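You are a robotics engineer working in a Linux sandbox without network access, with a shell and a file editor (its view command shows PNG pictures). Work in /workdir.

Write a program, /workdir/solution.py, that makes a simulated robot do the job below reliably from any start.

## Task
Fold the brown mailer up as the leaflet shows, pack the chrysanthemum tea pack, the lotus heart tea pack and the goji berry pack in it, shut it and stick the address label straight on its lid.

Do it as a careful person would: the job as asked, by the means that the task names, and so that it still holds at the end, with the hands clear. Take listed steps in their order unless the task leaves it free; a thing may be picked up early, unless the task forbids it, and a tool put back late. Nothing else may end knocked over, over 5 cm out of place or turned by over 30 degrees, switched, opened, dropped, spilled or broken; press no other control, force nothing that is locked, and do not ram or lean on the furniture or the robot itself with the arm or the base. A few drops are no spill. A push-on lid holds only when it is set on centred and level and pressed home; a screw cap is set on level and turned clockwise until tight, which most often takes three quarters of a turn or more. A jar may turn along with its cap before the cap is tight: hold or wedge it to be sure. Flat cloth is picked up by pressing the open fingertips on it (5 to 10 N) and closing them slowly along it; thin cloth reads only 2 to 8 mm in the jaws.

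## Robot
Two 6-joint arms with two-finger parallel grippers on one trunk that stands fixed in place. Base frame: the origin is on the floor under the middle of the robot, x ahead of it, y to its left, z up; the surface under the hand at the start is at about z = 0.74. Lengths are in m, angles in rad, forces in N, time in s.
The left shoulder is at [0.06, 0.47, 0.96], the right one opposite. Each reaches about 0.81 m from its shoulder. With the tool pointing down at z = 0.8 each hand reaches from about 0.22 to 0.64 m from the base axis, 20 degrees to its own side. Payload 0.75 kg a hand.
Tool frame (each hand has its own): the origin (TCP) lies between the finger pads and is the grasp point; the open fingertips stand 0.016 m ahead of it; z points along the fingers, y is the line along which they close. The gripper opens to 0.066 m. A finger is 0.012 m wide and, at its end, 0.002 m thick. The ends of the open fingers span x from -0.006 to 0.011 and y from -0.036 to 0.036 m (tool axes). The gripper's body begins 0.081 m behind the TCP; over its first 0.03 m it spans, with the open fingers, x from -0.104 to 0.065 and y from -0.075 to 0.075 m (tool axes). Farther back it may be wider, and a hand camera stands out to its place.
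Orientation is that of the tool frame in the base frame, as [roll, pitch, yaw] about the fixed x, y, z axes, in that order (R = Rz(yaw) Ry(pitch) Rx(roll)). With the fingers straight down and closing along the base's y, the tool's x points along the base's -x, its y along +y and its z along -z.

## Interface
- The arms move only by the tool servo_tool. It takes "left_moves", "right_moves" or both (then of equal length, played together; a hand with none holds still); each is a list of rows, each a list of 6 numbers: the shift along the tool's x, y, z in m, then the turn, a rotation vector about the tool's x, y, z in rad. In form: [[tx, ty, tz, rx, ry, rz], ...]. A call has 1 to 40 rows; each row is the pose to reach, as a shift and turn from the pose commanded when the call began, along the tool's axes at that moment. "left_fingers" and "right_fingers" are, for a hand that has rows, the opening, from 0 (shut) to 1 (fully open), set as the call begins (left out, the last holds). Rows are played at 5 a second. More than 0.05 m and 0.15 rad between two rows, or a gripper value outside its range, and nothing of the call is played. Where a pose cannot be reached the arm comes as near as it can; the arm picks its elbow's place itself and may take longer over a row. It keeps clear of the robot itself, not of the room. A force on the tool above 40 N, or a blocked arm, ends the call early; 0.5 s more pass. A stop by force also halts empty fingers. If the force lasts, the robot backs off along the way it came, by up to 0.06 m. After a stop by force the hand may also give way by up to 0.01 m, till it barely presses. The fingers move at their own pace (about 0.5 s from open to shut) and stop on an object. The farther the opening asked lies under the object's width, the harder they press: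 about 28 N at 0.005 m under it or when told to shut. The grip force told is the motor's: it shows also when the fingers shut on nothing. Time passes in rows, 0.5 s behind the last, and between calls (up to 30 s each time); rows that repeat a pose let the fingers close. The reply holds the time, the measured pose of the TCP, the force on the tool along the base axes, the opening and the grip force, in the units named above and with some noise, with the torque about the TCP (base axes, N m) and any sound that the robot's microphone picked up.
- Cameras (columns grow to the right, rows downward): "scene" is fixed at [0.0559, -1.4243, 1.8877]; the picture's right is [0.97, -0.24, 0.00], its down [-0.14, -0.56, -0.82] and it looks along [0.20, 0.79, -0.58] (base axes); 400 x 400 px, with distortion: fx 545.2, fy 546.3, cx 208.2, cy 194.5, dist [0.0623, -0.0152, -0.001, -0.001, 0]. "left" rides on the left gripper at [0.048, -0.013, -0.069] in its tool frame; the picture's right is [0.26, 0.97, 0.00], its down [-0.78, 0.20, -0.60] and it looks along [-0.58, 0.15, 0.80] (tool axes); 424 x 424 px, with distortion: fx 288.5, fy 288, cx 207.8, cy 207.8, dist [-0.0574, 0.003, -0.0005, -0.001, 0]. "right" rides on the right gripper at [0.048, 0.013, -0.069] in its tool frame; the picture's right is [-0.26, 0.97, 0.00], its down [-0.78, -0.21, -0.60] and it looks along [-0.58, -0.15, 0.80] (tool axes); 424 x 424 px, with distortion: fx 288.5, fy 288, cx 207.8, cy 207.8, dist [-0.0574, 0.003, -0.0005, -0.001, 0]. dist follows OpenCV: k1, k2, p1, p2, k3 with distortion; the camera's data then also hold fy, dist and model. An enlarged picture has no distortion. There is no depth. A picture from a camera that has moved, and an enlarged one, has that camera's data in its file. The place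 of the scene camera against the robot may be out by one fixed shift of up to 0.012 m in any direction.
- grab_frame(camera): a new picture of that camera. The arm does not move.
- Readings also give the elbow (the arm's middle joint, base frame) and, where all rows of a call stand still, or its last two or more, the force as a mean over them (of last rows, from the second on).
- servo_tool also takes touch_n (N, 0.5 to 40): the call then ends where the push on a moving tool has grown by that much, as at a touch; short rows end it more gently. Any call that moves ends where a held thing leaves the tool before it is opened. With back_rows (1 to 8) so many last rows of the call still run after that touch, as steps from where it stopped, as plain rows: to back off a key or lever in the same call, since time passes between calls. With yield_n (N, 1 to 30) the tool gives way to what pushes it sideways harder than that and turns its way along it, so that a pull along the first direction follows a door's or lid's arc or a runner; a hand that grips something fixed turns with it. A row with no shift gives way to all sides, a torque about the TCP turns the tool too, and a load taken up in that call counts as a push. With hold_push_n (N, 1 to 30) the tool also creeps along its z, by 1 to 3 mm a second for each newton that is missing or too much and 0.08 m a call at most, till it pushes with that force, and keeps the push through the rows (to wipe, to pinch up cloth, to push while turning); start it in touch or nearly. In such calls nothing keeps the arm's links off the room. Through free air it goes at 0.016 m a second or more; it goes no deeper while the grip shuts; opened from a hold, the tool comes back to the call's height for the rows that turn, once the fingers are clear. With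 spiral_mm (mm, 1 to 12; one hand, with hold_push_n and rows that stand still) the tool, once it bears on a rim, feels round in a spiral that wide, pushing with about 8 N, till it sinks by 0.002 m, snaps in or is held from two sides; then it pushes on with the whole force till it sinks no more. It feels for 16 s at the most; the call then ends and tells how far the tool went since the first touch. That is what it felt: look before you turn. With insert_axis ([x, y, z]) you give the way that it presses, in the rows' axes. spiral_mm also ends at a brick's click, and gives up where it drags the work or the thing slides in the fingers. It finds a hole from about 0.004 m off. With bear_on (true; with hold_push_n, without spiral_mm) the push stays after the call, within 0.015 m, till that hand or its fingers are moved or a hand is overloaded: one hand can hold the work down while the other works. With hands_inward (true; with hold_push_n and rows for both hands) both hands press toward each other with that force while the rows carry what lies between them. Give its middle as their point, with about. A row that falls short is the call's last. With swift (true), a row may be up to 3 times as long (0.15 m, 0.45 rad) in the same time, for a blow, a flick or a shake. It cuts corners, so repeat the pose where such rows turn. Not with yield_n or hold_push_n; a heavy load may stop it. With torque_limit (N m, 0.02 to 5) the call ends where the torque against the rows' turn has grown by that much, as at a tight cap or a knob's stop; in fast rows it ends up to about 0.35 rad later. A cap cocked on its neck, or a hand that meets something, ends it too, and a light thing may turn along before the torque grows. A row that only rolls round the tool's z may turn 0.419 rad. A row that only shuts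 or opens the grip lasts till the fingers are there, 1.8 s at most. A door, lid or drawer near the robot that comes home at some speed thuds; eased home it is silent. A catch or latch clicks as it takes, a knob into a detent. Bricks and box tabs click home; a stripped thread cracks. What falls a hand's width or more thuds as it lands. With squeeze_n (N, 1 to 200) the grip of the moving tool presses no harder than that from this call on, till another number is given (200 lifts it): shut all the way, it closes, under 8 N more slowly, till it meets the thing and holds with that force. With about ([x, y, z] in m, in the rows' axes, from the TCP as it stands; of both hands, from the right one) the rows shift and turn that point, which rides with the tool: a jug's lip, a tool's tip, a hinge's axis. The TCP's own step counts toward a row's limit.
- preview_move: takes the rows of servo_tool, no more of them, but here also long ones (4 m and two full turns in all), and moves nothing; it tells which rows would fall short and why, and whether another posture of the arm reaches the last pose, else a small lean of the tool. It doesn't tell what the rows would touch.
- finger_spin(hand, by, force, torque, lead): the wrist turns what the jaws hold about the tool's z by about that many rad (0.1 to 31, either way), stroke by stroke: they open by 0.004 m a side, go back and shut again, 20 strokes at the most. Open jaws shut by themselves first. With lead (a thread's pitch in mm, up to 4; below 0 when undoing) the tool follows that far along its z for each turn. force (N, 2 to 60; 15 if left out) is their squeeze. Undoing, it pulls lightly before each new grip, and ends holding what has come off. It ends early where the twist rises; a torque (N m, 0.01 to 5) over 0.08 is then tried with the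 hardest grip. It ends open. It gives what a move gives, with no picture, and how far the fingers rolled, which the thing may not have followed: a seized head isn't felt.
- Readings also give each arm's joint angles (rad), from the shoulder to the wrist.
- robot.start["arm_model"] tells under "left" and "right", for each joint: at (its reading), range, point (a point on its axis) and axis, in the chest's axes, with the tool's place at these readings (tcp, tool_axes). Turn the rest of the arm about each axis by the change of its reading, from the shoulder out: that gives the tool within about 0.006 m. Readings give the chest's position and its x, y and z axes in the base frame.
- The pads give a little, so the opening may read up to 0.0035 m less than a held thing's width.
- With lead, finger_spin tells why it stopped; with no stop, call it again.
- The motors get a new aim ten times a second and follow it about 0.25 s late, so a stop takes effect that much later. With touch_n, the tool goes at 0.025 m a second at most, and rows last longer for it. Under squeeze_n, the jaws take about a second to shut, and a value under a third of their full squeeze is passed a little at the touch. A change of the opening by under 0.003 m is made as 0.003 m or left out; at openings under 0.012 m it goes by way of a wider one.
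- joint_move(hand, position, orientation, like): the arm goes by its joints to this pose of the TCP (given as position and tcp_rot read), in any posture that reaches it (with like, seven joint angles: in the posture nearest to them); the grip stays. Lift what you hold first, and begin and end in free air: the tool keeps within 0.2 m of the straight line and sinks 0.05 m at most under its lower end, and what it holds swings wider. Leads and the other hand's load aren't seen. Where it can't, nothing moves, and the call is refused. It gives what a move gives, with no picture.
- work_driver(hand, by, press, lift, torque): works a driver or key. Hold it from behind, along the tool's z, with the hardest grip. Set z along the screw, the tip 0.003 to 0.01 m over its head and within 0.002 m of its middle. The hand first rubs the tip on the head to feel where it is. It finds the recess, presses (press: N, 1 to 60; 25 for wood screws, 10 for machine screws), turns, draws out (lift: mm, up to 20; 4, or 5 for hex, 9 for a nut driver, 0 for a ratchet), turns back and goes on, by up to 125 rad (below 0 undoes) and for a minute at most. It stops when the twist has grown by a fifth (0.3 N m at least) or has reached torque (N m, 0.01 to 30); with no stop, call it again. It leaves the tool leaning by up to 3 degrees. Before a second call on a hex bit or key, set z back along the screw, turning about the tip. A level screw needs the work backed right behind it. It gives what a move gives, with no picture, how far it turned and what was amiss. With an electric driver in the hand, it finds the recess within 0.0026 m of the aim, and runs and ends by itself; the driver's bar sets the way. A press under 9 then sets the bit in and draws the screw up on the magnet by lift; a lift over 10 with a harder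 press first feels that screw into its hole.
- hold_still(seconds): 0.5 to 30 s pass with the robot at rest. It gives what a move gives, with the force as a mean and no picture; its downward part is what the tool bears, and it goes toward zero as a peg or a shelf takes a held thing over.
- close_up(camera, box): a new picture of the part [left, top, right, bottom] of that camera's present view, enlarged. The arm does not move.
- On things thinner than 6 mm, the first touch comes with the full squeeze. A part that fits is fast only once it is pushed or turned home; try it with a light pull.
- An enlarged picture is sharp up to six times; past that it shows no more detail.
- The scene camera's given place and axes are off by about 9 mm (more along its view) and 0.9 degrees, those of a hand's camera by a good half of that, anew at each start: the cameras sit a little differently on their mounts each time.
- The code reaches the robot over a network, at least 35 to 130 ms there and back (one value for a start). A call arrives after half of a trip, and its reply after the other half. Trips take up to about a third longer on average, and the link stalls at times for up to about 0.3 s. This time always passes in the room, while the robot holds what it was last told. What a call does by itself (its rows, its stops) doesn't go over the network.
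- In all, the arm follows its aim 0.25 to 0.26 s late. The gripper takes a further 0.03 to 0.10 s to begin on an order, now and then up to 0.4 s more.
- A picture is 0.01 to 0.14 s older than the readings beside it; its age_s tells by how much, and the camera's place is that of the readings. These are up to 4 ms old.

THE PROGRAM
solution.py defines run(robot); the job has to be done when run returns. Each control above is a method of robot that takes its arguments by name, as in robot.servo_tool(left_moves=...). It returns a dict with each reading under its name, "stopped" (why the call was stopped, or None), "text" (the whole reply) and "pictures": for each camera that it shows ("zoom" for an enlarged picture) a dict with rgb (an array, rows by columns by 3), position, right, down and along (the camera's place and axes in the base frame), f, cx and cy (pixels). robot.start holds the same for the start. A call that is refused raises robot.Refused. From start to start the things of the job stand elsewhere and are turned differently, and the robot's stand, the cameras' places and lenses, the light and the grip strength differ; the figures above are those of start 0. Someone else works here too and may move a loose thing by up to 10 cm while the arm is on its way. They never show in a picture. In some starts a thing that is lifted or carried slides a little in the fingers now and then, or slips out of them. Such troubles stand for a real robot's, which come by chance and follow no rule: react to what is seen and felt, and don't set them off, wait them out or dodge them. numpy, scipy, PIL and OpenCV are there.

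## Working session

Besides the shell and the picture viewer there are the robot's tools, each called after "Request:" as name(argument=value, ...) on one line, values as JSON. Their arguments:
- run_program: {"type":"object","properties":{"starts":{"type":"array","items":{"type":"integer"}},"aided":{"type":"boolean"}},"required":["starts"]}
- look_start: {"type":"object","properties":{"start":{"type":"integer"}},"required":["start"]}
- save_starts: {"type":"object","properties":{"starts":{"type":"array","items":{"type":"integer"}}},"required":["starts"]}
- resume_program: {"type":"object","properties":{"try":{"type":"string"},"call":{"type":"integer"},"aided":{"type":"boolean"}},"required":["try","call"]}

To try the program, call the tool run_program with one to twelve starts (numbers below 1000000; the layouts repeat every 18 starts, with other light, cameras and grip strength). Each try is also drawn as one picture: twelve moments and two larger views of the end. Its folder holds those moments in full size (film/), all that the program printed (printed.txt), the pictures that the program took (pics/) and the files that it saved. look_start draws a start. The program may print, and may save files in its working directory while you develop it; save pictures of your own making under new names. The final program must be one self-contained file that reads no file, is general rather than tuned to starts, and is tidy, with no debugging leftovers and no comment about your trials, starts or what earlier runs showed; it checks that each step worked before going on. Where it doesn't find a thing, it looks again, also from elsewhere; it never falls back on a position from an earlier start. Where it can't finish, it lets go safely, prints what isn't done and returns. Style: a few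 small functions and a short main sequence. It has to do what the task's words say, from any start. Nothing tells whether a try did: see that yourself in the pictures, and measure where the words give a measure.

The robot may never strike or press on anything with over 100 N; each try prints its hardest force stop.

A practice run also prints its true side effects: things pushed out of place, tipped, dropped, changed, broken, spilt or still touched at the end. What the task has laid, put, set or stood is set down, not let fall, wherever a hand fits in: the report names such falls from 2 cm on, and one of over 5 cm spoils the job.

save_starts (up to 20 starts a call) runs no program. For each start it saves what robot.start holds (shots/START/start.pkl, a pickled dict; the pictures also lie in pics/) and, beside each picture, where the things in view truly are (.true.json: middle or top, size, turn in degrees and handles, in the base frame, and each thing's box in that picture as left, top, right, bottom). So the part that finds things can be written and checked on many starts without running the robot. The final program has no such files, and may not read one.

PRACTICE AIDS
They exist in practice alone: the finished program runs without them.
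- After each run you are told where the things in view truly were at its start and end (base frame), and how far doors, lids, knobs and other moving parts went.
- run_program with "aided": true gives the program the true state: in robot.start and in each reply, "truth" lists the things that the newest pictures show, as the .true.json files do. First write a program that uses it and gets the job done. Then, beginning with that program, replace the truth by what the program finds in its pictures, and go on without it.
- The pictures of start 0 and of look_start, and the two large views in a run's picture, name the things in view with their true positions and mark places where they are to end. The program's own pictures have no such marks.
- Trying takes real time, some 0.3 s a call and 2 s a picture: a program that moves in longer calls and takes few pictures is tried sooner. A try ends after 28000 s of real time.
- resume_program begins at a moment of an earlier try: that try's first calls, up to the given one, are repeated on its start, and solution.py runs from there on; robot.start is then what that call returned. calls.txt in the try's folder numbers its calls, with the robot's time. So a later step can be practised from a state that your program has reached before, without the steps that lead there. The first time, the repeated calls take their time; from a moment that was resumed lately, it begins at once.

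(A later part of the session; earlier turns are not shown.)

Request:
run_program(starts=[10,26,31,27,23,24,22,18,19,25,30,34], aided=true)

```text
start 10: the program ran to its end; ended at 1149 s after 673 calls; force stops 0; side effects: none; picture: runs/074_start10/film.png
truly, at the start (base frame, m): brown mailer middle [0.288, 0.102, 0.741], turned -101.0 degrees; chrysanthemum tea pack middle [0.497, 0.476, 0.756], turned 108.0 degrees; brown mailer inside top [0.292, 0.101, 0.743], turned -101.0 degrees; lotus heart tea pack middle [0.411, 0.454, 0.756], turned 101.0 degrees; goji berry pack middle [0.326, 0.432, 0.756], turned 107.0 degrees; brown mailer right outer wall middle [0.264, -0.027, 0.741], turned to 0.0 degrees (shut 90.0, open 0.0); brown mailer right back ear middle [0.355, -0.034, 0.741], turned to 0.0 degrees (shut 90.0, open 0.0); brown mailer right wall top middle [0.258, -0.062, 0.741], turned to -0.0 degrees (shut 90.0, open 0.0); brown mailer back wall middle [0.378, 0.085, 0.741], turned to -0.0 degrees (shut 90.0, open 0.0); brown mailer right front ear middle [0.177, -0.001, 0.741], turned to -0.0 degrees (shut 90.0, open 0.0); brown mailer right inner wall middle [0.251, -0.097, 0.741], turned to -0.0 degrees (shut 90.0, open 0.0); brown mailer front wall middle [0.199, 0.118, 0.741], turned to -0.0 degrees (shut 90.0, open 0.0); brown mailer right lid wing middle [0.447, -0.041, 0.741], turned to 0.0 degrees (shut 90.0, open 0.0); brown mailer lid middle [0.467, 0.068, 0.741], turned to -0.0 degrees (shut 90.0, open 0.0); brown mailer left outer wall middle [0.312, 0.23, 0.741], turned to 0.0 degrees (shut 90.0, open 0.0); brown mailer left back ear middle [0.399, 0.204, 0.741], turned to 0.0 degrees (shut 90.0, open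 0.0)
truly, at the end (base frame, m): address label middle [0.322, -0.021, 0.806], turned -91.0 degrees; brown mailer left wall top middle [0.319, 0.094, 0.806], turned to 91.3 degrees (shut 90.0, open 0.0); brown mailer right wall top middle [0.321, -0.097, 0.806], turned to 92.4 degrees (shut 90.0, open 0.0); brown mailer left lid wing middle [0.32, 0.086, 0.78], turned to 89.1 degrees (shut 90.0, open 0.0); brown mailer left outer wall middle [0.319, 0.097, 0.774], turned to 89.6 degrees (shut 90.0, open 0.0); brown mailer right outer wall middle [0.321, -0.1, 0.774], turned to 89.6 degrees (shut 90.0, open 0.0); brown mailer right lid wing middle [0.322, -0.088, 0.78], turned to 91.1 degrees (shut 90.0, open 0.0); brown mailer left inner wall middle [0.319, 0.09, 0.774], turned to 88.0 degrees (shut 90.0, open 0.0); brown mailer right inner wall middle [0.321, -0.093, 0.774], turned to 87.0 degrees (shut 90.0, open 0.0); brown mailer lid middle [0.321, -0.001, 0.804], turned to 91.5 degrees (shut 90.0, open 0.0); brown mailer front wall middle [0.261, -0.002, 0.774], turned to 89.4 degrees (shut 90.0, open 0.0); label feeder middle [0.373, -0.313, 0.777], turned -96.0 degrees; brown mailer back wall middle [0.379, -0.001, 0.774], turned to 90.8 degrees (shut 90.0, open 0.0); tea board middle [0.411, 0.454, 0.744], turned 105.0 degrees
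truly, parts that move: brown mailer right outer wall turns from 90 (shut) to 0 (open) degrees: 0 at the start, 0 to 90.4 on the way, 89.6 at the end; brown mailer right back ear turns from 90 (shut) to 0 (open) degrees: 0 at the start, -45.6 to 164.8 on the way, 89.5 at the end; brown mailer right wall top turns from 90 (shut) to 0 (open) degrees: -0 at the start, -0.6 to 99.3 on the way, 92.4 at the end; brown mailer back wall turns from 90 (shut) to 0 (open) degrees: -0 at the start, -0 to 153.5 on the way, 90.8 at the end; brown mailer right front ear turns from 90 (shut) to 0 (open) degrees: -0 at the start, -27.9 to 153.9 on the way, 89.5 at the end; brown mailer right inner wall turns from 90 (shut) to 0 (open) degrees: -0 at the start, -0.5 to 109.1 on the way, 87 at the end; brown mailer front wall turns from 90 (shut) to 0 (open) degrees: -0 at the start, -0 to 146.9 on the way, 89.4 at the end; brown mailer right lid wing turns from 90 (shut) to 0 (open) degrees: 0 at the start, -2.3 to 157 on the way, 91.1 at the end

start 26: the program ran to its end; ended at 1087 s after 652 calls; force stops 0; side effects: none; picture: runs/074_start26/film.png
truly, at the start (base frame, m): brown mailer middle [0.319, 0.044, 0.741], turned -71.0 degrees; chrysanthemum tea pack middle [0.597, 0.312, 0.756], turned 80.0 degrees; brown mailer inside top [0.323, 0.045, 0.743], turned -71.0 degrees; lotus heart tea pack middle [0.511, 0.332, 0.756], turned 73.0 degrees; goji berry pack middle [0.426, 0.352, 0.756], turned 79.0 degrees; brown mailer right front ear middle [0.275, -0.101, 0.741], turned to -0.0 degrees (shut 90.0, open 0.0); brown mailer front wall middle [0.233, 0.013, 0.741], turned to 0.0 degrees (shut 90.0, open 0.0); brown mailer right outer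 wall middle [0.363, -0.08, 0.741], turned to 0.0 degrees (shut 90.0, open 0.0); brown mailer right wall top middle [0.375, -0.114, 0.741], turned to -0.0 degrees (shut 90.0, open 0.0); brown mailer right inner wall middle [0.387, -0.147, 0.741], turned to -0.0 degrees (shut 90.0, open 0.0); brown mailer right back ear middle [0.445, -0.041, 0.741], turned to 0.0 degrees (shut 90.0, open 0.0); brown mailer back wall middle [0.406, 0.074, 0.741], turned to -0.0 degrees (shut 90.0, open 0.0); brown mailer left front ear middle [0.194, 0.128, 0.741], turned to -0.0 degrees (shut 90.0, open 0.0); brown mailer left outer wall middle [0.276, 0.167, 0.741], turned to 0.0 degrees (shut 90.0, open 0.0); tea board middle [0.511, 0.332, 0.744], turned 77.0 degrees; brown mailer left back ear middle [0.364, 0.188, 0.741], turned to 0.0 degrees (shut 90.0, open 0.0)
truly, at the end (base frame, m): address label middle [0.333, -0.03, 0.806], turned -90.0 degrees; brown mailer left wall top middle [0.329, 0.088, 0.806], turned to 91.2 degrees (shut 90.0, open 0.0); brown mailer right wall top middle [0.333, -0.102, 0.806], turned to 91.1 degrees (shut 90.0, open 0.0); brown mailer left lid wing middle [0.331, 0.08, 0.78], turned to 89.1 degrees (shut 90.0, open 0.0); brown mailer left outer wall middle [0.329, 0.092, 0.774], turned to 89.6 degrees (shut 90.0, open 0.0); brown mailer right lid wing middle [0.334, -0.093, 0.78], turned to 91.5 degrees (shut 90.0, open 0.0); brown mailer right outer wall middle [0.333, -0.105, 0.774], turned to 89.6 degrees (shut 90.0, open 0.0); brown mailer left inner wall middle [0.329, 0.084, 0.774], turned to 88.2 degrees (shut 90.0, open 0.0); brown mailer right inner wall middle [0.333, -0.098, 0.774], turned to 88.2 degrees (shut 90.0, open 0.0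); brown mailer lid middle [0.332, -0.007, 0.804], turned to 91.5 degrees (shut 90.0, open 0.0); brown mailer front wall middle [0.272, -0.008, 0.774], turned to 89.4 degrees (shut 90.0, open 0.0); brown mailer back wall middle [0.39, -0.006, 0.774], turned to 90.8 degrees (shut 90.0, open 0.0); label feeder middle [0.427, -0.364, 0.777], turned -98.0 degrees; tea board middle [0.511, 0.332, 0.744], turned 77.0 degrees
truly, parts that move: brown mailer right front ear turns from 90 (shut) to 0 (open) degrees: -0 at the start, -27.9 to 155.5 on the way, 89.5 at the end; brown mailer front wall turns from 90 (shut) to 0 (open) degrees: 0 at the start, 0 to 146.8 on the way, 89.4 at the end; brown mailer right outer wall turns from 90 (shut) to 0 (open) degrees: 0 at the start, 0 to 90.4 on the way, 89.6 at the end; brown mailer right wall top turns from 90 (shut) to 0 (open) degrees: -0 at the start, -0.2 to 99.6 on the way, 91.1 at the end; brown mailer right inner wall turns from 90 (shut) to 0 (open) degrees: -0 at the start, -0 to 109.2 on the way, 88.2 at the end; brown mailer right back ear turns from 90 (shut) to 0 (open) degrees: 0 at the start, -55.5 to 163.6 on the way, 89.5 at the end; brown mailer back wall turns from 90 (shut) to 0 (open) degrees: -0 at the start, -0 to 156.9 on the way, 90.8 at the end; brown mailer left front ear turns from 90 (shut) to 0 (open) degrees: -0 at the start, -27.9 to 156 on the way, 89.5 at the end

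start 31: the program ran to its end; ended at 1071 s after 640 calls; force stops 0; side effects: none; picture: runs/074_start31/film.png
truly, at the start (base frame, m): brown mailer middle [0.325, -0.067, 0.741], turned -100.0 degrees; chrysanthemum tea pack middle [0.461, 0.272, 0.756], turned -2.0 degrees; brown mailer inside top [0.329, -0.067, 0.743], turned -100.0 degrees; lotus heart tea pack middle [0.469, 0.359, 0.756], turned -9.0 degrees; goji berry pack middle [0.477, 0.447, 0.756], turned -3.0 degrees; address label middle [0.309, -0.412, 0.815], turned -70.0 degrees; brown mailer left inner wall middle [0.358, 0.133, 0.742], turned to -0.0 degrees (shut 90.0, open 0.0); brown mailer left wall top middle [0.353, 0.098, 0.742], turned to -0.0 degrees (shut 90.0, open 0.0); brown mailer left outer wall middle [0.347, 0.063, 0.741], turned to 0.0 degrees (shut 90.0, open 0.0); brown mailer left front ear middle [0.256, 0.068, 0.741], turned to -0.0 degrees (shut 90.0, open 0.0); brown mailer left back ear middle [0.434, 0.038, 0.741], turned to 0.0 degrees (shut 90.0, open 0.0); tea board middle [0.469, 0.359, 0.744], turned -5.0 degrees; brown mailer front wall middle [0.235, -0.051, 0.741], turned to 0.0 degrees (shut 90.0, open 0.0); brown mailer right front ear middle [0.216, -0.171, 0.741], turned to -0.0 degrees (shut 90.0, open 0.0); brown mailer right outer wall middle [0.303, -0.196, 0.741], turned to 0.0 degrees (shut 90.0, open 0.0); brown mailer back wall middle [0.415, -0.082, 0.741], turned to -0.0 degrees (shut 90.0, open 0.0)
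truly, at the end (base frame, m): address label middle [0.332, -0.021, 0.806], turned -88.0 degrees; brown mailer left wall top middle [0.325, 0.097, 0.806], turned to 91.2 degrees (shut 90.0, open 0.0); brown mailer right wall top middle [0.332, -0.094, 0.806], turned to 91.6 degrees (shut 90.0, open 0.0); brown mailer left outer wall middle [0.325, 0.1, 0.774], turned to 89.6 degrees (shut 90.0, open 0.0); brown mailer left lid wing middle [0.326, 0.088, 0.78], turned to 91.8 degrees (shut 90.0, open 0.0); brown mailer right outer wall middle [0.332, -0.097, 0.774], turned to 89.6 degrees (shut 90.0, open 0.0); brown mailer right lid wing middle [0.333, -0.085, 0.78], turned to 90.7 degrees (shut 90.0, open 0.0); brown mailer left inner wall middle [0.325, 0.093, 0.774], turned to 88.1 degrees (shut 90.0, open 0.0); brown mailer right inner wall middle [0.332, -0.09, 0.774], turned to 87.7 degrees (shut 90.0, open 0.0); brown mailer lid middle [0.329, 0.001, 0.804], turned to 91.5 degrees (shut 90.0, open 0.0); brown mailer front wall middle [0.269, -0.001, 0.774], turned to 89.4 degrees (shut 90.0, open 0.0); brown mailer back wall middle [0.387, 0.004, 0.774], turned to 90.8 degrees (shut 90.0, open 0.0); label feeder middle [0.347, -0.398, 0.777], turned -70.0 degrees; tea board middle [0.469, 0.359, 0.744], turned -5.0 degrees
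truly, parts that move: brown mailer left inner wall turns from 90 (shut) to 0 (open) degrees: -0 at the start, -0 to 108.6 on the way, 88.1 at the end; brown mailer left wall top turns from 90 (shut) to 0 (open) degrees: -0 at the start, -0.3 to 99.3 on the way, 91.2 at the end; brown mailer left outer wall turns from 90 (shut) to 0 (open) degrees: 0 at the start, -0.2 to 90.4 on the way, 89.6 at the end; brown mailer left front ear turns from 90 (shut) to 0 (open) degrees: -0 at the start, -23.5 to 156.6 on the way, 89.5 at the end; brown mailer left back ear turns from 90 (shut) to 0 (open) degrees: 0 at the start, -51.2 to 160.8 on the way, 89.5 at the end; brown mailer front wall turns from 90 (shut) to 0 (open) degrees: 0 at the start, 0 to 145 on the way, 89.4 at the end; brown mailer right front ear turns from 90 (shut) to 0 (open) degrees: -0 at the start, -23.5 to 155.4 on the way, 89.5 at the end; brown mailer right outer wall turns from 90 (shut) to 0 (open) degrees: 0 at the start, 0 to 90.4 on the way, 89.6 at the end

start 27: the program ran to its end; ended at 1125 s after 693 calls; force stops 1, the hardest at 40 N; side effects: none; picture: runs/074_start27/film.png
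truly, at the start (base frame, m): brown mailer middle [0.331, 0.136, 0.741], turned -119.0 degrees; chrysanthemum tea pack middle [0.344, 0.609, 0.756], turned 171.0 degrees; brown mailer inside top [0.334, 0.134, 0.743], turned -119.0 degrees; lotus heart tea pack middle [0.325, 0.523, 0.756], turned 164.0 degrees; goji berry pack middle [0.307, 0.437, 0.756], turned 170.0 degrees; address label middle [0.327, -0.232, 0.815], turned -67.0 degrees; brown mailer right outer wall middle [0.268, 0.021, 0.741], turned to 0.0 degrees (shut 90.0, open 0.0); brown mailer right wall top middle [0.251, -0.011, 0.741], turned to -0.0 degrees (shut 90.0, open 0.0); brown mailer right back ear middle [0.352, -0.014, 0.741], turned to 0.0 degrees (shut 90.0, open 0.0); brown mailer right inner wall middle [0.234, -0.042, 0.741], turned to -0.0 degrees (shut 90.0, open 0.0); brown mailer right front ear middle [0.193, 0.072, 0.741], turned to -0.0 degrees (shut 90.0, open 0.0); brown mailer back wall middle [0.411, 0.092, 0.741], turned to -0.0 degrees (shut 90.0, open 0.0); brown mailer front wall middle [0.25, 0.179, 0.741], turned to 0.0 degrees (shut 90.0, open 0.0); brown mailer right lid wing middle [0.437, -0.049, 0.741], turned to 0.0 degrees (shut 90.0, open 0.0); brown mailer lid middle [0.49, 0.049, 0.741], turned to -0.0 degrees (shut 90.0, open 0.0); tea board middle [0.325, 0.523, 0.744], turned 168.0 degrees
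truly, at the end (base frame, m): address label middle [0.318, 0.092, 0.806], turned -92.0 degrees; brown mailer left wall top middle [0.32, 0.208, 0.806], turned to 90.7 degrees (shut 90.0, open 0.0); brown mailer right wall top middle [0.319, 0.017, 0.806], turned to 92.3 degrees (shut 90.0, open 0.0); brown mailer left lid wing middle [0.321, 0.2, 0.78], turned to 89.1 degrees (shut 90.0, open 0.0); brown mailer left outer wall middle [0.32, 0.211, 0.774], turned to 89.6 degrees (shut 90.0, open 0.0); brown mailer right outer wall middle [0.319, 0.014, 0.774], turned to 89.6 degrees (shut 90.0, open 0.0); brown mailer right lid wing middle [0.32, 0.026, 0.78], turned to 91.6 degrees (shut 90.0, open 0.0); brown mailer left inner wall middle [0.32, 0.204, 0.774], turned to 88.7 degrees (shut 90.0, open 0.0); brown mailer right inner wall middle [0.319, 0.021, 0.774], turned to 87.0 degrees (shut 90.0, open 0.0); brown mailer lid middle [0.32, 0.113, 0.804], turned to 91.4 degrees (shut 90.0, open 0.0); brown mailer front wall middle [0.26, 0.113, 0.774], turned to 89.4 degrees (shut 90.0, open 0.0); label feeder middle [0.364, -0.216, 0.777], turned -67.0 degrees; brown mailer back wall middle [0.378, 0.112, 0.774], turned to 90.9 degrees (shut 90.0, open 0.0); tea board middle [0.325, 0.523, 0.744], turned 168.0 degrees
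truly, parts that move: brown mailer right outer wall turns from 90 (shut) to 0 (open) degrees: 0 at the start, 0 to 90.4 on the way, 89.6 at the end; brown mailer right wall top turns from 90 (shut) to 0 (open) degrees: -0 at the start, -0.1 to 99.3 on the way, 92.3 at the end; brown mailer right back ear turns from 90 (shut) to 0 (open) degrees: 0 at the start, -35.9 to 161.8 on the way, 89.5 at the end; brown mailer right inner wall turns from 90 (shut) to 0 (open) degrees: -0 at the start, -0 to 107.5 on the way, 87 at the end; brown mailer right front ear turns from 90 (shut) to 0 (open) degrees: -0 at the start, -27.7 to 154.1 on the way, 89.5 at the end; brown mailer back wall turns from 90 (shut) to 0 (open) degrees: -0 at the start, -0 to 150.4 on the way, 90.9 at the end; brown mailer front wall turns from 90 (shut) to 0 (open) degrees: 0 at the start, 0 to 146.5 on the way, 89.4 at the end; brown mailer right lid wing turns from 90 (shut) to 0 (open) degrees: 0 at the start, -2.7 to 157.7 on the way, 91.6 at the end

start 23: the program ran to its end; ended at 1076 s after 642 calls; force stops 0; side effects: none; picture: runs/074_start23/film.png
truly, at the start (base frame, m): brown mailer middle [0.277, -0.013, 0.741], turned -90.0 degrees; chrysanthemum tea pack middle [0.4, 0.431, 0.756], turned -137.0 degrees; brown mailer inside top [0.281, -0.013, 0.743], turned -90.0 degrees; lotus heart tea pack middle [0.457, 0.364, 0.756], turned -144.0 degrees; goji berry pack middle [0.514, 0.297, 0.756], turned -138.0 degrees; address label middle [0.308, -0.415, 0.815], turned -121.0 degrees; brown mailer back wall middle [0.369, -0.012, 0.741], turned to -0.0 degrees (shut 90.0, open 0.0); brown mailer left inner wall middle [0.277, 0.189, 0.742],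 turned to -0.0 degrees (shut 90.0, open 0.0); brown mailer front wall middle [0.186, -0.013, 0.741], turned to 0.0 degrees (shut 90.0, open 0.0); brown mailer left wall top middle [0.277, 0.154, 0.742], turned to -0.0 degrees (shut 90.0, open 0.0); brown mailer left back ear middle [0.367, 0.109, 0.741], turned to 0.0 degrees (shut 90.0, open 0.0); brown mailer right outer wall middle [0.278, -0.144, 0.741], turned to 0.0 degrees (shut 90.0, open 0.0); brown mailer left outer wall middle [0.277, 0.118, 0.741], turned to 0.0 degrees (shut 90.0, open 0.0); brown mailer right back ear middle [0.368, -0.134, 0.741], turned to 0.0 degrees (shut 90.0, open 0.0); brown mailer right front ear middle [0.188, -0.134, 0.741], turned to -0.0 degrees (shut 90.0, open 0.0); brown mailer left front ear middle [0.187, 0.108, 0.741], turned to -0.0 degrees (shut 90.0, open 0.0)
truly, at the end (base frame, m): address label middle [0.315, -0.035, 0.806], turned -88.0 degrees; brown mailer left wall top middle [0.311, 0.08, 0.806], turned to 91.7 degrees (shut 90.0, open 0.0); brown mailer right wall top middle [0.319, -0.11, 0.806], turned to 92.6 degrees (shut 90.0, open 0.0); brown mailer left outer wall middle [0.311, 0.083, 0.774], turned to 89.6 degrees (shut 90.0, open 0.0); brown mailer left lid wing middle [0.313, 0.071, 0.78], turned to 92.3 degrees (shut 90.0, open 0.0); brown mailer left inner wall middle [0.311, 0.076, 0.774], turned to 87.7 degrees (shut 90.0, open 0.0); brown mailer right outer wall middle [0.319, -0.114, 0.774], turned to 89.6 degrees (shut 90.0, open 0.0); brown mailer right lid wing middle [0.32, -0.102, 0.78], turned to 91.0 degrees (shut 90.0, open 0.0); brown mailer right inner wall middle [0.319, -0.107, 0.774], turned to 86.7 degrees (shut 90.0,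 open 0.0); brown mailer lid middle [0.316, -0.015, 0.804], turned to 91.5 degrees (shut 90.0, open 0.0); brown mailer front wall middle [0.256, -0.018, 0.774], turned to 89.4 degrees (shut 90.0, open 0.0); brown mailer back wall middle [0.374, -0.013, 0.774], turned to 90.8 degrees (shut 90.0, open 0.0); label feeder middle [0.342, -0.44, 0.777], turned -117.0 degrees; tea board middle [0.457, 0.364, 0.744], turned -140.0 degrees
truly, parts that move: brown mailer back wall turns from 90 (shut) to 0 (open) degrees: -0 at the start, -0 to 156.5 on the way, 90.8 at the end; brown mailer left inner wall turns from 90 (shut) to 0 (open) degrees: -0 at the start, -0 to 108.3 on the way, 87.7 at the end; brown mailer front wall turns from 90 (shut) to 0 (open) degrees: 0 at the start, 0 to 145.7 on the way, 89.4 at the end; brown mailer left wall top turns from 90 (shut) to 0 (open) degrees: -0 at the start, -0.3 to 99.3 on the way, 91.7 at the end; brown mailer left back ear turns from 90 (shut) to 0 (open) degrees: 0 at the start, -54.8 to 160 on the way, 89.5 at the end; brown mailer right outer wall turns from 90 (shut) to 0 (open) degrees: 0 at the start, 0 to 90.4 on the way, 89.6 at the end; brown mailer left outer wall turns from 90 (shut) to 0 (open) degrees: 0 at the start, -0.2 to 90.4 on the way, 89.6 at the end; brown mailer right back ear turns from 90 (shut) to 0 (open) degrees: 0 at the start, -54.8 to 163.1 on the way, 89.5 at the end

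start 24: the program ran to its end; ended at 1210 s after 701 calls; force stops 0; side effects: none; picture: runs/074_start24/film.png
truly, at the start (base frame, m): brown mailer middle [0.312, 0.101, 0.741], turned -96.0 degrees; chrysanthemum tea pack middle [0.397, 0.464, 0.756], turned -88.0 degrees; brown mailer inside top [0.316, 0.1, 0.743], turned -96.0 degrees; lotus heart tea pack middle [0.485, 0.462, 0.756], turned -95.0 degrees; goji berry pack middle [0.573, 0.46, 0.756], turned -89.0 degrees; address label middle [0.339, -0.233, 0.815], turned -108.0 degrees; brown mailer right outer wall middle [0.299, -0.03, 0.741], turned to 0.0 degrees (shut 90.0, open 0.0); brown mailer right front ear middle [0.21, -0.011, 0.741], turned to -0.0 degrees (shut 90.0, open 0.0); brown mailer front wall middle [0.221, 0.11, 0.741], turned to 0.0 degrees (shut 90.0, open 0.0); brown mailer right wall top middle [0.295, -0.065, 0.741], turned to -0.0 degrees (shut 90.0, open 0.0); brown mailer right back ear middle [0.389, -0.029, 0.741], turned to 0.0 degrees (shut 90.0, open 0.0); brown mailer back wall middle [0.403, 0.091, 0.741], turned to -0.0 degrees (shut 90.0, open 0.0); brown mailer right inner wall middle [0.292, -0.101, 0.741], turned to -0.0 degrees (shut 90.0, open 0.0); brown mailer left outer wall middle [0.325, 0.231, 0.741], turned to 0.0 degrees (shut 90.0, open 0.0); brown mailer left front ear middle [0.234, 0.23, 0.741], turned to -0.0 degrees (shut 90.0, open 0.0); brown mailer right lid wing middle [0.482, -0.028, 0.741], turned to 0.0 degrees (shut 90.0, open 0.0)
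truly, at the end (base frame, m): address label middle [0.312, 0.059, 0.806], turned -88.0 degrees; brown mailer left wall top middle [0.309, 0.173, 0.806], turned to 91.5 degrees (shut 90.0, open 0.0); brown mailer right wall top middle [0.318, -0.017, 0.806], turned to 91.5 degrees (shut 90.0, open 0.0); brown mailer left outer wall middle [0.309, 0.177, 0.774], turned to 89.6 degrees (shut 90.0, open 0.0); brown mailer left lid wing middle [0.31, 0.165, 0.78], turned to 91.8 degrees (shut 90.0, open 0.0); brown mailer left inner wall middle [0.309, 0.17, 0.774], turned to 87.9 degrees (shut 90.0, open 0.0); brown mailer right outer wall middle [0.318, -0.02, 0.774], turned to 89.6 degrees (shut 90.0, open 0.0); brown mailer right lid wing middle [0.318, -0.007, 0.78], turned to 92.6 degrees (shut 90.0, open 0.0); brown mailer right inner wall middle [0.318, -0.013, 0.774], turned to 87.8 degrees (shut 90.0, open 0.0); brown mailer lid middle [0.314, 0.078, 0.804], turned to 91.3 degrees (shut 90.0, open 0.0); brown mailer front wall middle [0.254, 0.076, 0.774], turned to 89.4 degrees (shut 90.0, open 0.0); label feeder middle [0.381, -0.241, 0.777], turned -106.0 degrees; brown mailer back wall middle [0.372, 0.081, 0.774], turned to 91.0 degrees (shut 90.0, open 0.0); tea board middle [0.485, 0.462, 0.744], turned -91.0 degrees
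truly, parts that move: brown mailer right outer wall turns from 90 (shut) to 0 (open) degrees: 0 at the start, 0 to 90.4 on the way, 89.6 at the end; brown mailer right front ear turns from 90 (shut) to 0 (open) degrees: -0 at the start, -21 to 154 on the way, 89.5 at the end; brown mailer front wall turns from 90 (shut) to 0 (open) degrees: 0 at the start, 0 to 144.1 on the way, 89.4 at the end; brown mailer right wall top turns from 90 (shut) to 0 (open) degrees: -0 at the start, -0.1 to 99.3 on the way, 91.5 at the end; brown mailer right back ear turns from 90 (shut) to 0 (open) degrees: 0 at the start, -56.6 to 163.8 on the way, 89.5 at the end; brown mailer back wall turns from 90 (shut) to 0 (open) degrees: -0 at the start, -0 to 156 on the way, 91 at the end; brown mailer right inner wall turns from 90 (shut) to 0 (open) degrees: -0 at the start, -0 to 109.3 on the way, 87.8 at the end; brown mailer left outer wall turns from 90 (shut) to 0 (open) degrees: 0 at the start, -0.2 to 90.4 on the way, 89.6 at the end

start 22: the program ran to its end; ended at 1153 s after 691 calls; force stops 0; side effects: none; picture: runs/074_start22/film.png
truly, at the start (base frame, m): brown mailer middle [0.327, 0.01, 0.741], turned -65.0 degrees; chrysanthemum tea pack middle [0.429, 0.374, 0.756], turned -33.0 degrees; brown mailer inside top [0.331, 0.011, 0.743], turned -65.0 degrees; lotus heart tea pack middle [0.48, 0.445, 0.756], turned -40.0 degrees; goji berry pack middle [0.532, 0.516, 0.756], turned -34.0 degrees; address label middle [0.311, -0.344, 0.815], turned -86.0 degrees; brown mailer front wall middle [0.245, -0.03, 0.741], turned to 0.0 degrees (shut 90.0, open 0.0); brown mailer right front ear middle [0.298, -0.139, 0.741], turned to -0.0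 degrees (shut 90.0, open 0.0); tea board middle [0.48, 0.445, 0.744], turned -36.0 degrees; brown mailer right outer wall middle [0.384, -0.109, 0.741], turned to 0.0 degrees (shut 90.0, open 0.0); brown mailer left front ear middle [0.194, 0.08, 0.741], turned to -0.0 degrees (shut 90.0, open 0.0); brown mailer back wall middle [0.41, 0.049, 0.741], turned to -0.0 degrees (shut 90.0, open 0.0); brown mailer left outer wall middle [0.271, 0.128, 0.741], turned to 0.0 degrees (shut 90.0, open 0.0); brown mailer left inner wall middle [0.24, 0.192, 0.742], turned to -0.0 degrees (shut 90.0, open 0.0); brown mailer left lid wing middle [0.444, 0.188, 0.741], turned to 0.0 degrees (shut 90.0, open 0.0); brown mailer left back ear middle [0.357, 0.158, 0.741], turned to 0.0 degrees (shut 90.0, open 0.0)
truly, at the end (base frame, m): address label middle [0.329, -0.03, 0.806], turned -87.0 degrees; brown mailer left wall top middle [0.323, 0.086, 0.806], turned to 90.8 degrees (shut 90.0, open 0.0); brown mailer right wall top middle [0.338, -0.104, 0.806], turned to 91.1 degrees (shut 90.0, open 0.0); brown mailer left outer wall middle [0.323, 0.089, 0.774], turned to 89.6 degrees (shut 90.0, open 0.0); brown mailer left lid wing middle [0.325, 0.077, 0.78], turned to 92.3 degrees (shut 90.0, open 0.0); brown mailer left inner wall middle [0.324, 0.082, 0.774], turned to 88.6 degrees (shut 90.0, open 0.0); brown mailer right outer wall middle [0.338, -0.107, 0.774], turned to 89.6 degrees (shut 90.0, open 0.0); brown mailer right lid wing middle [0.339, -0.095, 0.78], turned to 91.9 degrees (shut 90.0, open 0.0); brown mailer right inner wall middle [0.338, -0.1, 0.774], turned to 88.2 degrees (shut 90.0, open 0.0); brown mailer lid middle [0.331, -0.009, 0.804], turned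 to 91.5 degrees (shut 90.0, open 0.0); brown mailer front wall middle [0.272, -0.013, 0.774], turned to 89.4 degrees (shut 90.0, open 0.0); label feeder middle [0.352, -0.341, 0.777], turned -86.0 degrees; brown mailer back wall middle [0.389, -0.004, 0.774], turned to 90.8 degrees (shut 90.0, open 0.0); tea board middle [0.48, 0.445, 0.744], turned -36.0 degrees
truly, parts that move: brown mailer front wall turns from 90 (shut) to 0 (open) degrees: 0 at the start, 0 to 145.3 on the way, 89.4 at the end; brown mailer right front ear turns from 90 (shut) to 0 (open) degrees: -0 at the start, -24.6 to 156.2 on the way, 89.5 at the end; brown mailer right outer wall turns from 90 (shut) to 0 (open) degrees: 0 at the start, 0 to 90.4 on the way, 89.6 at the end; brown mailer left front ear turns from 90 (shut) to 0 (open) degrees: -0 at the start, -24.6 to 155.2 on the way, 89.5 at the end; brown mailer back wall turns from 90 (shut) to 0 (open) degrees: -0 at the start, -0 to 156.7 on the way, 90.8 at the end; brown mailer left outer wall turns from 90 (shut) to 0 (open) degrees: 0 at the start, -0.1 to 90.4 on the way, 89.6 at the end; brown mailer left inner wall turns from 90 (shut) to 0 (open) degrees: -0 at the start, -0 to 109.4 on the way, 88.6 at the end; brown mailer left lid wing turns from 90 (shut) to 0 (open) degrees: 0 at the start, -0.1 to 159 on the way, 92.3 at the end

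start 18: the program ran to its end; ended at 1083 s after 647 calls; force stops 0; side effects: none; picture: runs/074_start18/film.png
truly, at the start (base frame, m): brown mailer middle [0.306, -0.049, 0.741], turned -76.0 degrees; chrysanthemum tea pack middle [0.338, 0.32, 0.756], turned -82.0 degrees; brown mailer inside top [0.309, -0.048, 0.743], turned -76.0 degrees; lotus heart tea pack middle [0.426, 0.327, 0.756], turned -89.0 degrees; goji berry pack middle [0.514, 0.334, 0.756], turned -83.0 degrees; address label middle [0.323, -0.41, 0.815], turned -99.0 degrees; brown mailer back wall middle [0.394, -0.026, 0.741], turned to -0.0 degrees (shut 90.0, open 0.0); brown mailer right outer wall middle [0.338, -0.176, 0.741], turned to 0.0 degrees (shut 90.0, open 0.0); brown mailer right back ear middle [0.423, -0.144, 0.741], turned to 0.0 degrees (shut 90.0, open 0.0); tea board middle [0.426, 0.327, 0.744], turned -85.0 degrees; brown mailer right wall top middle [0.347, -0.21, 0.741], turned to -0.0 degrees (shut 90.0, open 0.0); brown mailer front wall middle [0.217, -0.072, 0.741], turned to 0.0 degrees (shut 90.0, open 0.0); brown mailer right front ear middle [0.248, -0.189, 0.741], turned to -0.0 degrees (shut 90.0, open 0.0); brown mailer lid middle [0.481, -0.004, 0.741], turned to -0.0 degrees (shut 90.0, open 0.0); brown mailer right inner wall middle [0.356, -0.245, 0.741], turned to -0.0 degrees (shut 90.0, open 0.0); brown mailer right lid wing middle [0.509, -0.111, 0.741], turned to 0.0 degrees (shut 90.0, open 0.0)
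truly, at the end (base frame, m): address label middle [0.311, -0.019, 0.806], turned -81.0 degrees; brown mailer left wall top middle [0.296, 0.097, 0.807], turned to 90.4 degrees (shut 90.0, open 0.0); brown mailer right wall top middle [0.323, -0.092, 0.806], turned to 90.8 degrees (shut 90.0, open 0.0); brown mailer left outer wall middle [0.295, 0.1, 0.774], turned to 89.6 degrees (shut 90.0, open 0.0); brown mailer left lid wing middle [0.298, 0.089, 0.78], turned to 89.1 degrees (shut 90.0, open 0.0); brown mailer left inner wall middle [0.296, 0.093, 0.774], turned to 89.0 degrees (shut 90.0, open 0.0); brown mailer right lid wing middle [0.323, -0.083, 0.78], turned to 91.4 degrees (shut 90.0, open 0.0); brown mailer right outer wall middle [0.324, -0.095, 0.774], turned to 89.6 degrees (shut 90.0, open 0.0); brown mailer right inner wall middle [0.323, -0.088, 0.774], turned to 88.5 degrees (shut 90.0, open 0.0); brown mailer lid middle [0.31, 0.002, 0.804], turned to 91.5 degrees (shut 90.0, open 0.0); brown mailer front wall middle [0.251, -0.006, 0.774], turned to 89.4 degrees (shut 90.0, open 0.0); brown mailer back wall middle [0.367, 0.011, 0.774], turned to 90.8 degrees (shut 90.0, open 0.0); label feeder middle [0.363, -0.416, 0.777], turned -99.0 degrees; tea board middle [0.426, 0.327, 0.744], turned -85.0 degrees
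truly, parts that move: brown mailer back wall turns from 90 (shut) to 0 (open) degrees: -0 at the start, -0 to 154.1 on the way, 90.8 at the end; brown mailer right outer wall turns from 90 (shut) to 0 (open) degrees: 0 at the start, 0 to 90.4 on the way, 89.6 at the end; brown mailer right back ear turns from 90 (shut) to 0 (open) degrees: 0 at the start, -47.4 to 161.8 on the way, 89.5 at the end; brown mailer right wall top turns from 90 (shut) to 0 (open) degrees: -0 at the start, -0.1 to 99.3 on the way, 90.8 at the end; brown mailer front wall turns from 90 (shut) to 0 (open) degrees: 0 at the start, 0 to 146.9 on the way, 89.4 at the end; brown mailer right front ear turns from 90 (shut) to 0 (open) degrees: -0 at the start, -27.9 to 154.8 on the way, 89.5 at the end; brown mailer lid turns from 90 (shut) to 0 (open) degrees: -0 at the start, -2.3 to 91.5 on the way, 91.5 at the end; brown mailer right inner wall turns from 90 (shut) to 0 (open) degrees: -0 at the start, -0 to 109.5 on the way, 88.5 at the end

start 19: the program ran to its end; ended at 1251 s after 749 calls; force stops 0; side effects: none; picture: runs/074_start19/film.png
truly, at the start (base frame, m): brown mailer middle [0.359, 0.017, 0.741], turned -120.0 degrees; chrysanthemum tea pack middle [0.442, 0.427, 0.756], turned -132.0 degrees; brown mailer inside top [0.362, 0.015, 0.743], turned -120.0 degrees; lotus heart tea pack middle [0.504, 0.364, 0.756], turned -139.0 degrees; goji berry pack middle [0.566, 0.302, 0.756], turned -133.0 degrees; address label middle [0.42, -0.42, 0.815], turned -81.0 degrees; brown mailer left front ear middle [0.34, 0.167, 0.741], turned to -0.0 degrees (shut 90.0, open 0.0); brown mailer left wall top middle [0.441, 0.162, 0.742], turned to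 -0.0 degrees (shut 90.0, open 0.0); brown mailer left inner wall middle [0.459, 0.192, 0.742], turned to -0.0 degrees (shut 90.0, open 0.0); brown mailer left outer wall middle [0.423, 0.13, 0.741], turned to 0.0 degrees (shut 90.0, open 0.0); brown mailer right outer wall middle [0.294, -0.097, 0.741], turned to 0.0 degrees (shut 90.0, open 0.0); brown mailer right front ear middle [0.22, -0.044, 0.741], turned to -0.0 degrees (shut 90.0, open 0.0); brown mailer right wall top middle [0.276, -0.128, 0.741], turned to -0.0 degrees (shut 90.0, open 0.0); brown mailer right inner wall middle [0.258, -0.159, 0.741], turned to -0.0 degrees (shut 90.0, open 0.0); brown mailer right back ear middle [0.377, -0.133, 0.741], turned to 0.0 degrees (shut 90.0, open 0.0); brown mailer front wall middle [0.279, 0.062, 0.741], turned to 0.0 degrees (shut 90.0, open 0.0)
truly, at the end (base frame, m): address label middle [0.31, -0.036, 0.806], turned -88.0 degrees; brown mailer left wall top middle [0.309, 0.081, 0.806], turned to 92.0 degrees (shut 90.0, open 0.0); brown mailer right wall top middle [0.313, -0.109, 0.806], turned to 90.9 degrees (shut 90.0, open 0.0); brown mailer left lid wing middle [0.31, 0.073, 0.78], turned to 89.5 degrees (shut 90.0, open 0.0); brown mailer left outer wall middle [0.309, 0.084, 0.774], turned to 89.6 degrees (shut 90.0, open 0.0); brown mailer right outer wall middle [0.314, -0.113, 0.774], turned to 89.6 degrees (shut 90.0, open 0.0); brown mailer left inner wall middle [0.309, 0.077, 0.774], turned to 87.3 degrees (shut 90.0, open 0.0); brown mailer right lid wing middle [0.314, -0.1, 0.78], turned to 93.1 degrees (shut 90.0, open 0.0); brown mailer right inner wall middle [0.313, -0.106, 0.774], turned to 88.4 degrees (shut 90.0, open 0.0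); brown mailer lid middle [0.312, -0.014, 0.804], turned to 91.5 degrees (shut 90.0, open 0.0); brown mailer front wall middle [0.252, -0.016, 0.774], turned to 89.4 degrees (shut 90.0, open 0.0); brown mailer back wall middle [0.37, -0.013, 0.774], turned to 90.8 degrees (shut 90.0, open 0.0); label feeder middle [0.459, -0.411, 0.777], turned -82.0 degrees; tea board middle [0.504, 0.364, 0.744], turned -135.0 degrees
truly, parts that move: brown mailer left front ear turns from 90 (shut) to 0 (open) degrees: -0 at the start, -20.6 to 154.4 on the way, 89.5 at the end; brown mailer left wall top turns from 90 (shut) to 0 (open) degrees: -0 at the start, -0.3 to 99.3 on the way, 92 at the end; brown mailer left inner wall turns from 90 (shut) to 0 (open) degrees: -0 at the start, -0 to 109.3 on the way, 87.3 at the end; brown mailer left outer wall turns from 90 (shut) to 0 (open) degrees: 0 at the start, -0.1 to 90.4 on the way, 89.6 at the end; brown mailer right outer wall turns from 90 (shut) to 0 (open) degrees: 0 at the start, 0 to 90.4 on the way, 89.6 at the end; brown mailer right front ear turns from 90 (shut) to 0 (open) degrees: -0 at the start, -20.6 to 156 on the way, 89.5 at the end; brown mailer right wall top turns from 90 (shut) to 0 (open) degrees: -0 at the start, -0.1 to 99.2 on the way, 90.9 at the end; brown mailer right inner wall turns from 90 (shut) to 0 (open) degrees: -0 at the start, -0 to 106.2 on the way, 88.4 at the end

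start 25: the program ran to its end; ended at 1092 s after 664 calls; force stops 1, the hardest at 40 N; side effects: none; picture: runs/074_start25/film.png
truly, at the start (base frame, m): brown mailer middle [0.302, 0.036, 0.741], turned -68.0 degrees; chrysanthemum tea pack middle [0.364, 0.433, 0.756], turned -93.0 degrees; brown mailer inside top [0.305, 0.038, 0.743], turned -68.0 degrees; lotus heart tea pack middle [0.451, 0.423, 0.756], turned -101.0 degrees; goji berry pack middle [0.538, 0.413, 0.756], turned -94.0 degrees; address label middle [0.371, -0.346, 0.815], turned -102.0 degrees; brown mailer front wall middle [0.217, 0.002, 0.741], turned to -0.0 degrees (shut 90.0, open 0.0); brown mailer right outer wall middle [0.35, -0.086, 0.741], turned to 0.0 degrees (shut 90.0, open 0.0); brown mailer back wall middle [0.387, 0.07, 0.741], turned to 0.0 degrees (shut 90.0, open 0.0); brown mailer right front ear middle [0.263, -0.11, 0.741], turned to -0.0 degrees (shut 90.0, open 0.0); brown mailer right wall top middle [0.363, -0.119, 0.741], turned to -0.0 degrees (shut 90.0, open 0.0); brown mailer right back ear middle [0.43, -0.043, 0.741], turned to 0.0 degrees (shut 90.0, open 0.0); brown mailer left outer wall middle [0.253, 0.158, 0.741], turned to 0.0 degrees (shut 90.0, open 0.0); brown mailer left front ear middle [0.173, 0.115, 0.741], turned to -0.0 degrees (shut 90.0, open 0.0); tea board middle [0.451, 0.423, 0.744], turned -96.0 degrees; brown mailer right inner wall middle [0.376, -0.152, 0.741], turned to -0.0 degrees (shut 90.0, open 0.0)
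truly, at the end (base frame, m): address label middle [0.324, -0.028, 0.806], turned -84.0 degrees; brown mailer left wall top middle [0.311, 0.089, 0.806], turned to 92.0 degrees (shut 90.0, open 0.0); brown mailer right wall top middle [0.331, -0.1, 0.806], turned to 91.6 degrees (shut 90.0, open 0.0); brown mailer left outer wall middle [0.31, 0.093, 0.774], turned to 89.6 degrees (shut 90.0, open 0.0); brown mailer left lid wing middle [0.313, 0.081, 0.78], turned to 89.8 degrees (shut 90.0, open 0.0); brown mailer left inner wall middle [0.311, 0.085, 0.774], turned to 87.3 degrees (shut 90.0, open 0.0); brown mailer right lid wing middle [0.331, -0.092, 0.78], turned to 90.6 degrees (shut 90.0, open 0.0); brown mailer right outer wall middle [0.331, -0.104, 0.774], turned to 89.6 degrees (shut 90.0, open 0.0); brown mailer right inner wall middle [0.33, -0.096, 0.774], turned to 87.7 degrees (shut 90.0, open 0.0); brown mailer lid middle [0.321, -0.005, 0.804], turned to 91.5 degrees (shut 90.0, open 0.0); brown mailer front wall middle [0.262, -0.012, 0.774], turned to 89.4 degrees (shut 90.0, open 0.0); brown mailer tuck flap middle [0.265, -0.011, 0.773], turned to 88.1 degrees (shut 90.0, open 0.0); brown mailer back wall middle [0.379, 0.001, 0.774], turned to 90.8 degrees (shut 90.0, open 0.0); label feeder middle [0.413, -0.35, 0.777], turned -103.0 degrees; tea board middle [0.451, 0.423, 0.744], turned -97.0 degrees
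truly, parts that move: brown mailer front wall turns from 90 (shut) to 0 (open) degrees: -0 at the start, -0 to 146.6 on the way, 89.4 at the end; brown mailer right outer wall turns from 90 (shut) to 0 (open) degrees: 0 at the start, 0 to 90.4 on the way, 89.6 at the end; brown mailer back wall turns from 90 (shut) to 0 (open) degrees: 0 at the start, 0 to 155.6 on the way, 90.8 at the end; brown mailer right front ear turns from 90 (shut) to 0 (open) degrees: -0 at the start, -27.9 to 154.8 on the way, 89.5 at the end; brown mailer right wall top turns from 90 (shut) to 0 (open) degrees: -0 at the start, -0.1 to 99.2 on the way, 91.6 at the end; brown mailer right back ear turns from 90 (shut) to 0 (open) degrees: 0 at the start, -52.1 to 162.7 on the way, 89.5 at the end; brown mailer left outer wall turns from 90 (shut) to 0 (open) degrees: 0 at the start, -0.2 to 90.4 on the way, 89.6 at the end; brown mailer left front ear turns from 90 (shut) to 0 (open) degrees: -0 at the start, -27.9 to 156.1 on the way, 89.5 at the end

start 30: the program ran to its end; ended at 1138 s after 667 calls; force stops 0; side effects: none; picture: runs/074_start30/film.png
truly, at the start (base frame, m): brown mailer middle [0.289, 0.011, 0.741], turned -76.0 degrees; chrysanthemum tea pack middle [0.418, 0.436, 0.756], turned -174.0 degrees; brown mailer inside top [0.292, 0.012, 0.743], turned -76.0 degrees; lotus heart tea pack middle [0.423, 0.348, 0.756], turned 179.0 degrees; goji berry pack middle [0.428, 0.26, 0.756], turned -175.0 degrees; address label middle [0.339, -0.48, 0.815], turned -81.0 degrees; brown mailer right outer wall middle [0.321, -0.116, 0.741], turned to 0.0 degrees (shut 90.0, open 0.0); brown mailer right back ear middle [0.406, -0.084, 0.741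], turned to 0.0 degrees (shut 90.0, open 0.0); brown mailer right wall top middle [0.33, -0.151, 0.741], turned to -0.0 degrees (shut 90.0, open 0.0); brown mailer back wall middle [0.377, 0.033, 0.741], turned to -0.0 degrees (shut 90.0, open 0.0); brown mailer right inner wall middle [0.338, -0.185, 0.741], turned to -0.0 degrees (shut 90.0, open 0.0); brown mailer right front ear middle [0.231, -0.129, 0.741], turned to -0.0 degrees (shut 90.0, open 0.0); brown mailer right lid wing middle [0.492, -0.052, 0.741], turned to 0.0 degrees (shut 90.0, open 0.0); brown mailer front wall middle [0.2, -0.012, 0.741], turned to -0.0 degrees (shut 90.0, open 0.0); brown mailer lid middle [0.464, 0.056, 0.741], turned to -0.0 degrees (shut 90.0, open 0.0); tea board middle [0.423, 0.348, 0.744], turned -177.0 degrees
truly, at the end (base frame, m): address label middle [0.321, -0.023, 0.806], turned -88.0 degrees; brown mailer left wall top middle [0.319, 0.091, 0.806], turned to 90.9 degrees (shut 90.0, open 0.0); brown mailer right wall top middle [0.326, -0.099, 0.806], turned to 92.3 degrees (shut 90.0, open 0.0); brown mailer left lid wing middle [0.321, 0.082, 0.78], turned to 91.3 degrees (shut 90.0, open 0.0); brown mailer left outer wall middle [0.319, 0.094, 0.774], turned to 89.6 degrees (shut 90.0, open 0.0); brown mailer right outer wall middle [0.326, -0.102, 0.774], turned to 89.6 degrees (shut 90.0, open 0.0); brown mailer right lid wing middle [0.327, -0.09, 0.78], turned to 91.7 degrees (shut 90.0, open 0.0); brown mailer right inner wall middle [0.326, -0.095, 0.774], turned to 87.1 degrees (shut 90.0, open 0.0); brown mailer lid middle [0.323, -0.004, 0.804], turned to 91.5 degrees (shut 90.0, open 0.0); brown mailer front wall middle [0.263, -0.006, 0.774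], turned to 89.4 degrees (shut 90.0, open 0.0); brown mailer back wall middle [0.381, -0.002, 0.774], turned to 90.8 degrees (shut 90.0, open 0.0); tea board middle [0.423, 0.348, 0.744], turned -177.0 degrees; label feeder middle [0.379, -0.469, 0.777], turned -81.0 degrees
truly, parts that move: brown mailer right outer wall turns from 90 (shut) to 0 (open) degrees: 0 at the start, 0 to 90.4 on the way, 89.6 at the end; brown mailer right back ear turns from 90 (shut) to 0 (open) degrees: 0 at the start, -58.4 to 162.9 on the way, 89.5 at the end; brown mailer right wall top turns from 90 (shut) to 0 (open) degrees: -0 at the start, -0.3 to 99.3 on the way, 92.3 at the end; brown mailer back wall turns from 90 (shut) to 0 (open) degrees: -0 at the start, -0 to 157.4 on the way, 90.8 at the end; brown mailer right inner wall turns from 90 (shut) to 0 (open) degrees: -0 at the start, -0.2 to 109.7 on the way, 87.1 at the end; brown mailer right front ear turns from 90 (shut) to 0 (open) degrees: -0 at the start, -26.6 to 154.7 on the way, 89.5 at the end; brown mailer right lid wing turns from 90 (shut) to 0 (open) degrees: 0 at the start, -2.9 to 158.2 on the way, 91.7 at the end; brown mailer front wall turns from 90 (shut) to 0 (open) degrees: -0 at the start, -0 to 146.1 on the way, 89.4 at the end

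start 34: the program ran to its end; ended at 1141 s after 668 calls; force stops 0; side effects: none; picture: runs/074_start34/film.png
truly, at the start (base frame, m): brown mailer middle [0.361, -0.053, 0.741], turned -77.0 degrees; chrysanthemum tea pack middle [0.546, 0.426, 0.756], turned 130.0 degrees; brown mailer inside top [0.365, -0.052, 0.743], turned -77.0 degrees; lotus heart tea pack middle [0.475, 0.374, 0.756], turned 123.0 degrees; goji berry pack middle [0.405, 0.322, 0.756], turned 129.0 degrees; address label middle [0.404, -0.399, 0.815], turned -58.0 degrees; tea board middle [0.475, 0.374, 0.744], turned 127.0 degrees; brown mailer front wall middle [0.272, -0.073, 0.741], turned to 0.0 degrees (shut 90.0, open 0.0); brown mailer left front ear middle [0.246, 0.045, 0.741], turned to -0.0 degrees (shut 90.0, open 0.0); brown mailer right front ear middle [0.3, -0.191, 0.741], turned to -0.0 degrees (shut 90.0, open 0.0); brown mailer left outer wall middle [0.332, 0.075, 0.741], turned to 0.0 degrees (shut 90.0, open 0.0); brown mailer right outer wall middle [0.39, -0.181, 0.741], turned to 0.0 degrees (shut 90.0, open 0.0); brown mailer back wall middle [0.45, -0.033, 0.741], turned to -0.0 degrees (shut 90.0, open 0.0); brown mailer left wall top middle [0.324, 0.11, 0.742], turned to -0.0 degrees (shut 90.0, open 0.0); brown mailer right wall top middle [0.398, -0.216, 0.741], turned to -0.0 degrees (shut 90.0, open 0.0); brown mailer left back ear middle [0.422, 0.085, 0.741], turned to 0.0 degrees (shut 90.0, open 0.0)
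truly, at the end (base frame, m): address label middle [0.321, -0.022, 0.806], turned -87.0 degrees; brown mailer left wall top middle [0.315, 0.093, 0.806], turned to 91.2 degrees (shut 90.0, open 0.0); brown mailer right wall top middle [0.324, -0.097, 0.806], turned to 92.3 degrees (shut 90.0, open 0.0); brown mailer left lid wing middle [0.316, 0.086, 0.78], turned to 89.1 degrees (shut 90.0, open 0.0); brown mailer left outer wall middle [0.315, 0.097, 0.774], turned to 89.6 degrees (shut 90.0, open 0.0); brown mailer right outer wall middle [0.325, -0.1, 0.774], turned to 89.6 degrees (shut 90.0, open 0.0); brown mailer right lid wing middle [0.325, -0.088, 0.78], turned to 91.8 degrees (shut 90.0, open 0.0); brown mailer left inner wall middle [0.315, 0.089, 0.774], turned to 88.2 degrees (shut 90.0, open 0.0); brown mailer right inner wall middle [0.324, -0.093, 0.774], turned to 87.1 degrees (shut 90.0, open 0.0); brown mailer lid middle [0.32, -0.002, 0.804], turned to 91.5 degrees (shut 90.0, open 0.0); brown mailer front wall middle [0.26, -0.005, 0.774], turned to 89.4 degrees (shut 90.0, open 0.0); brown mailer back wall middle [0.378, 0.001, 0.774], turned to 90.8 degrees (shut 90.0, open 0.0); label feeder middle [0.437, -0.375, 0.777], turned -59.0 degrees; tea board middle [0.475, 0.374, 0.744], turned 127.0 degrees
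truly, parts that move: brown mailer front wall turns from 90 (shut) to 0 (open) degrees: 0 at the start, 0 to 146.4 on the way, 89.4 at the end; brown mailer left front ear turns from 90 (shut) to 0 (open) degrees: -0 at the start, -27.5 to 154.3 on the way, 89.5 at the end; brown mailer right front ear turns from 90 (shut) to 0 (open) degrees: -0 at the start, -27.5 to 154.9 on the way, 89.5 at the end; brown mailer left outer wall turns from 90 (shut) to 0 (open) degrees: 0 at the start, -0.7 to 90.4 on the way, 89.6 at the end; brown mailer right outer wall turns from 90 (shut) to 0 (open) degrees: 0 at the start, 0 to 90.4 on the way, 89.6 at the end; brown mailer back wall turns from 90 (shut) to 0 (open) degrees: -0 at the start, -0 to 156.2 on the way, 90.8 at the end; brown mailer left wall top turns from 90 (shut) to 0 (open) degrees: -0 at the start, -0.4 to 98.5 on the way, 91.2 at the end; brown mailer right wall top turns from 90 (shut) to 0 (open) degrees: -0 at the start, -0.1 to 99.3 on the way, 92.3 at the end
```

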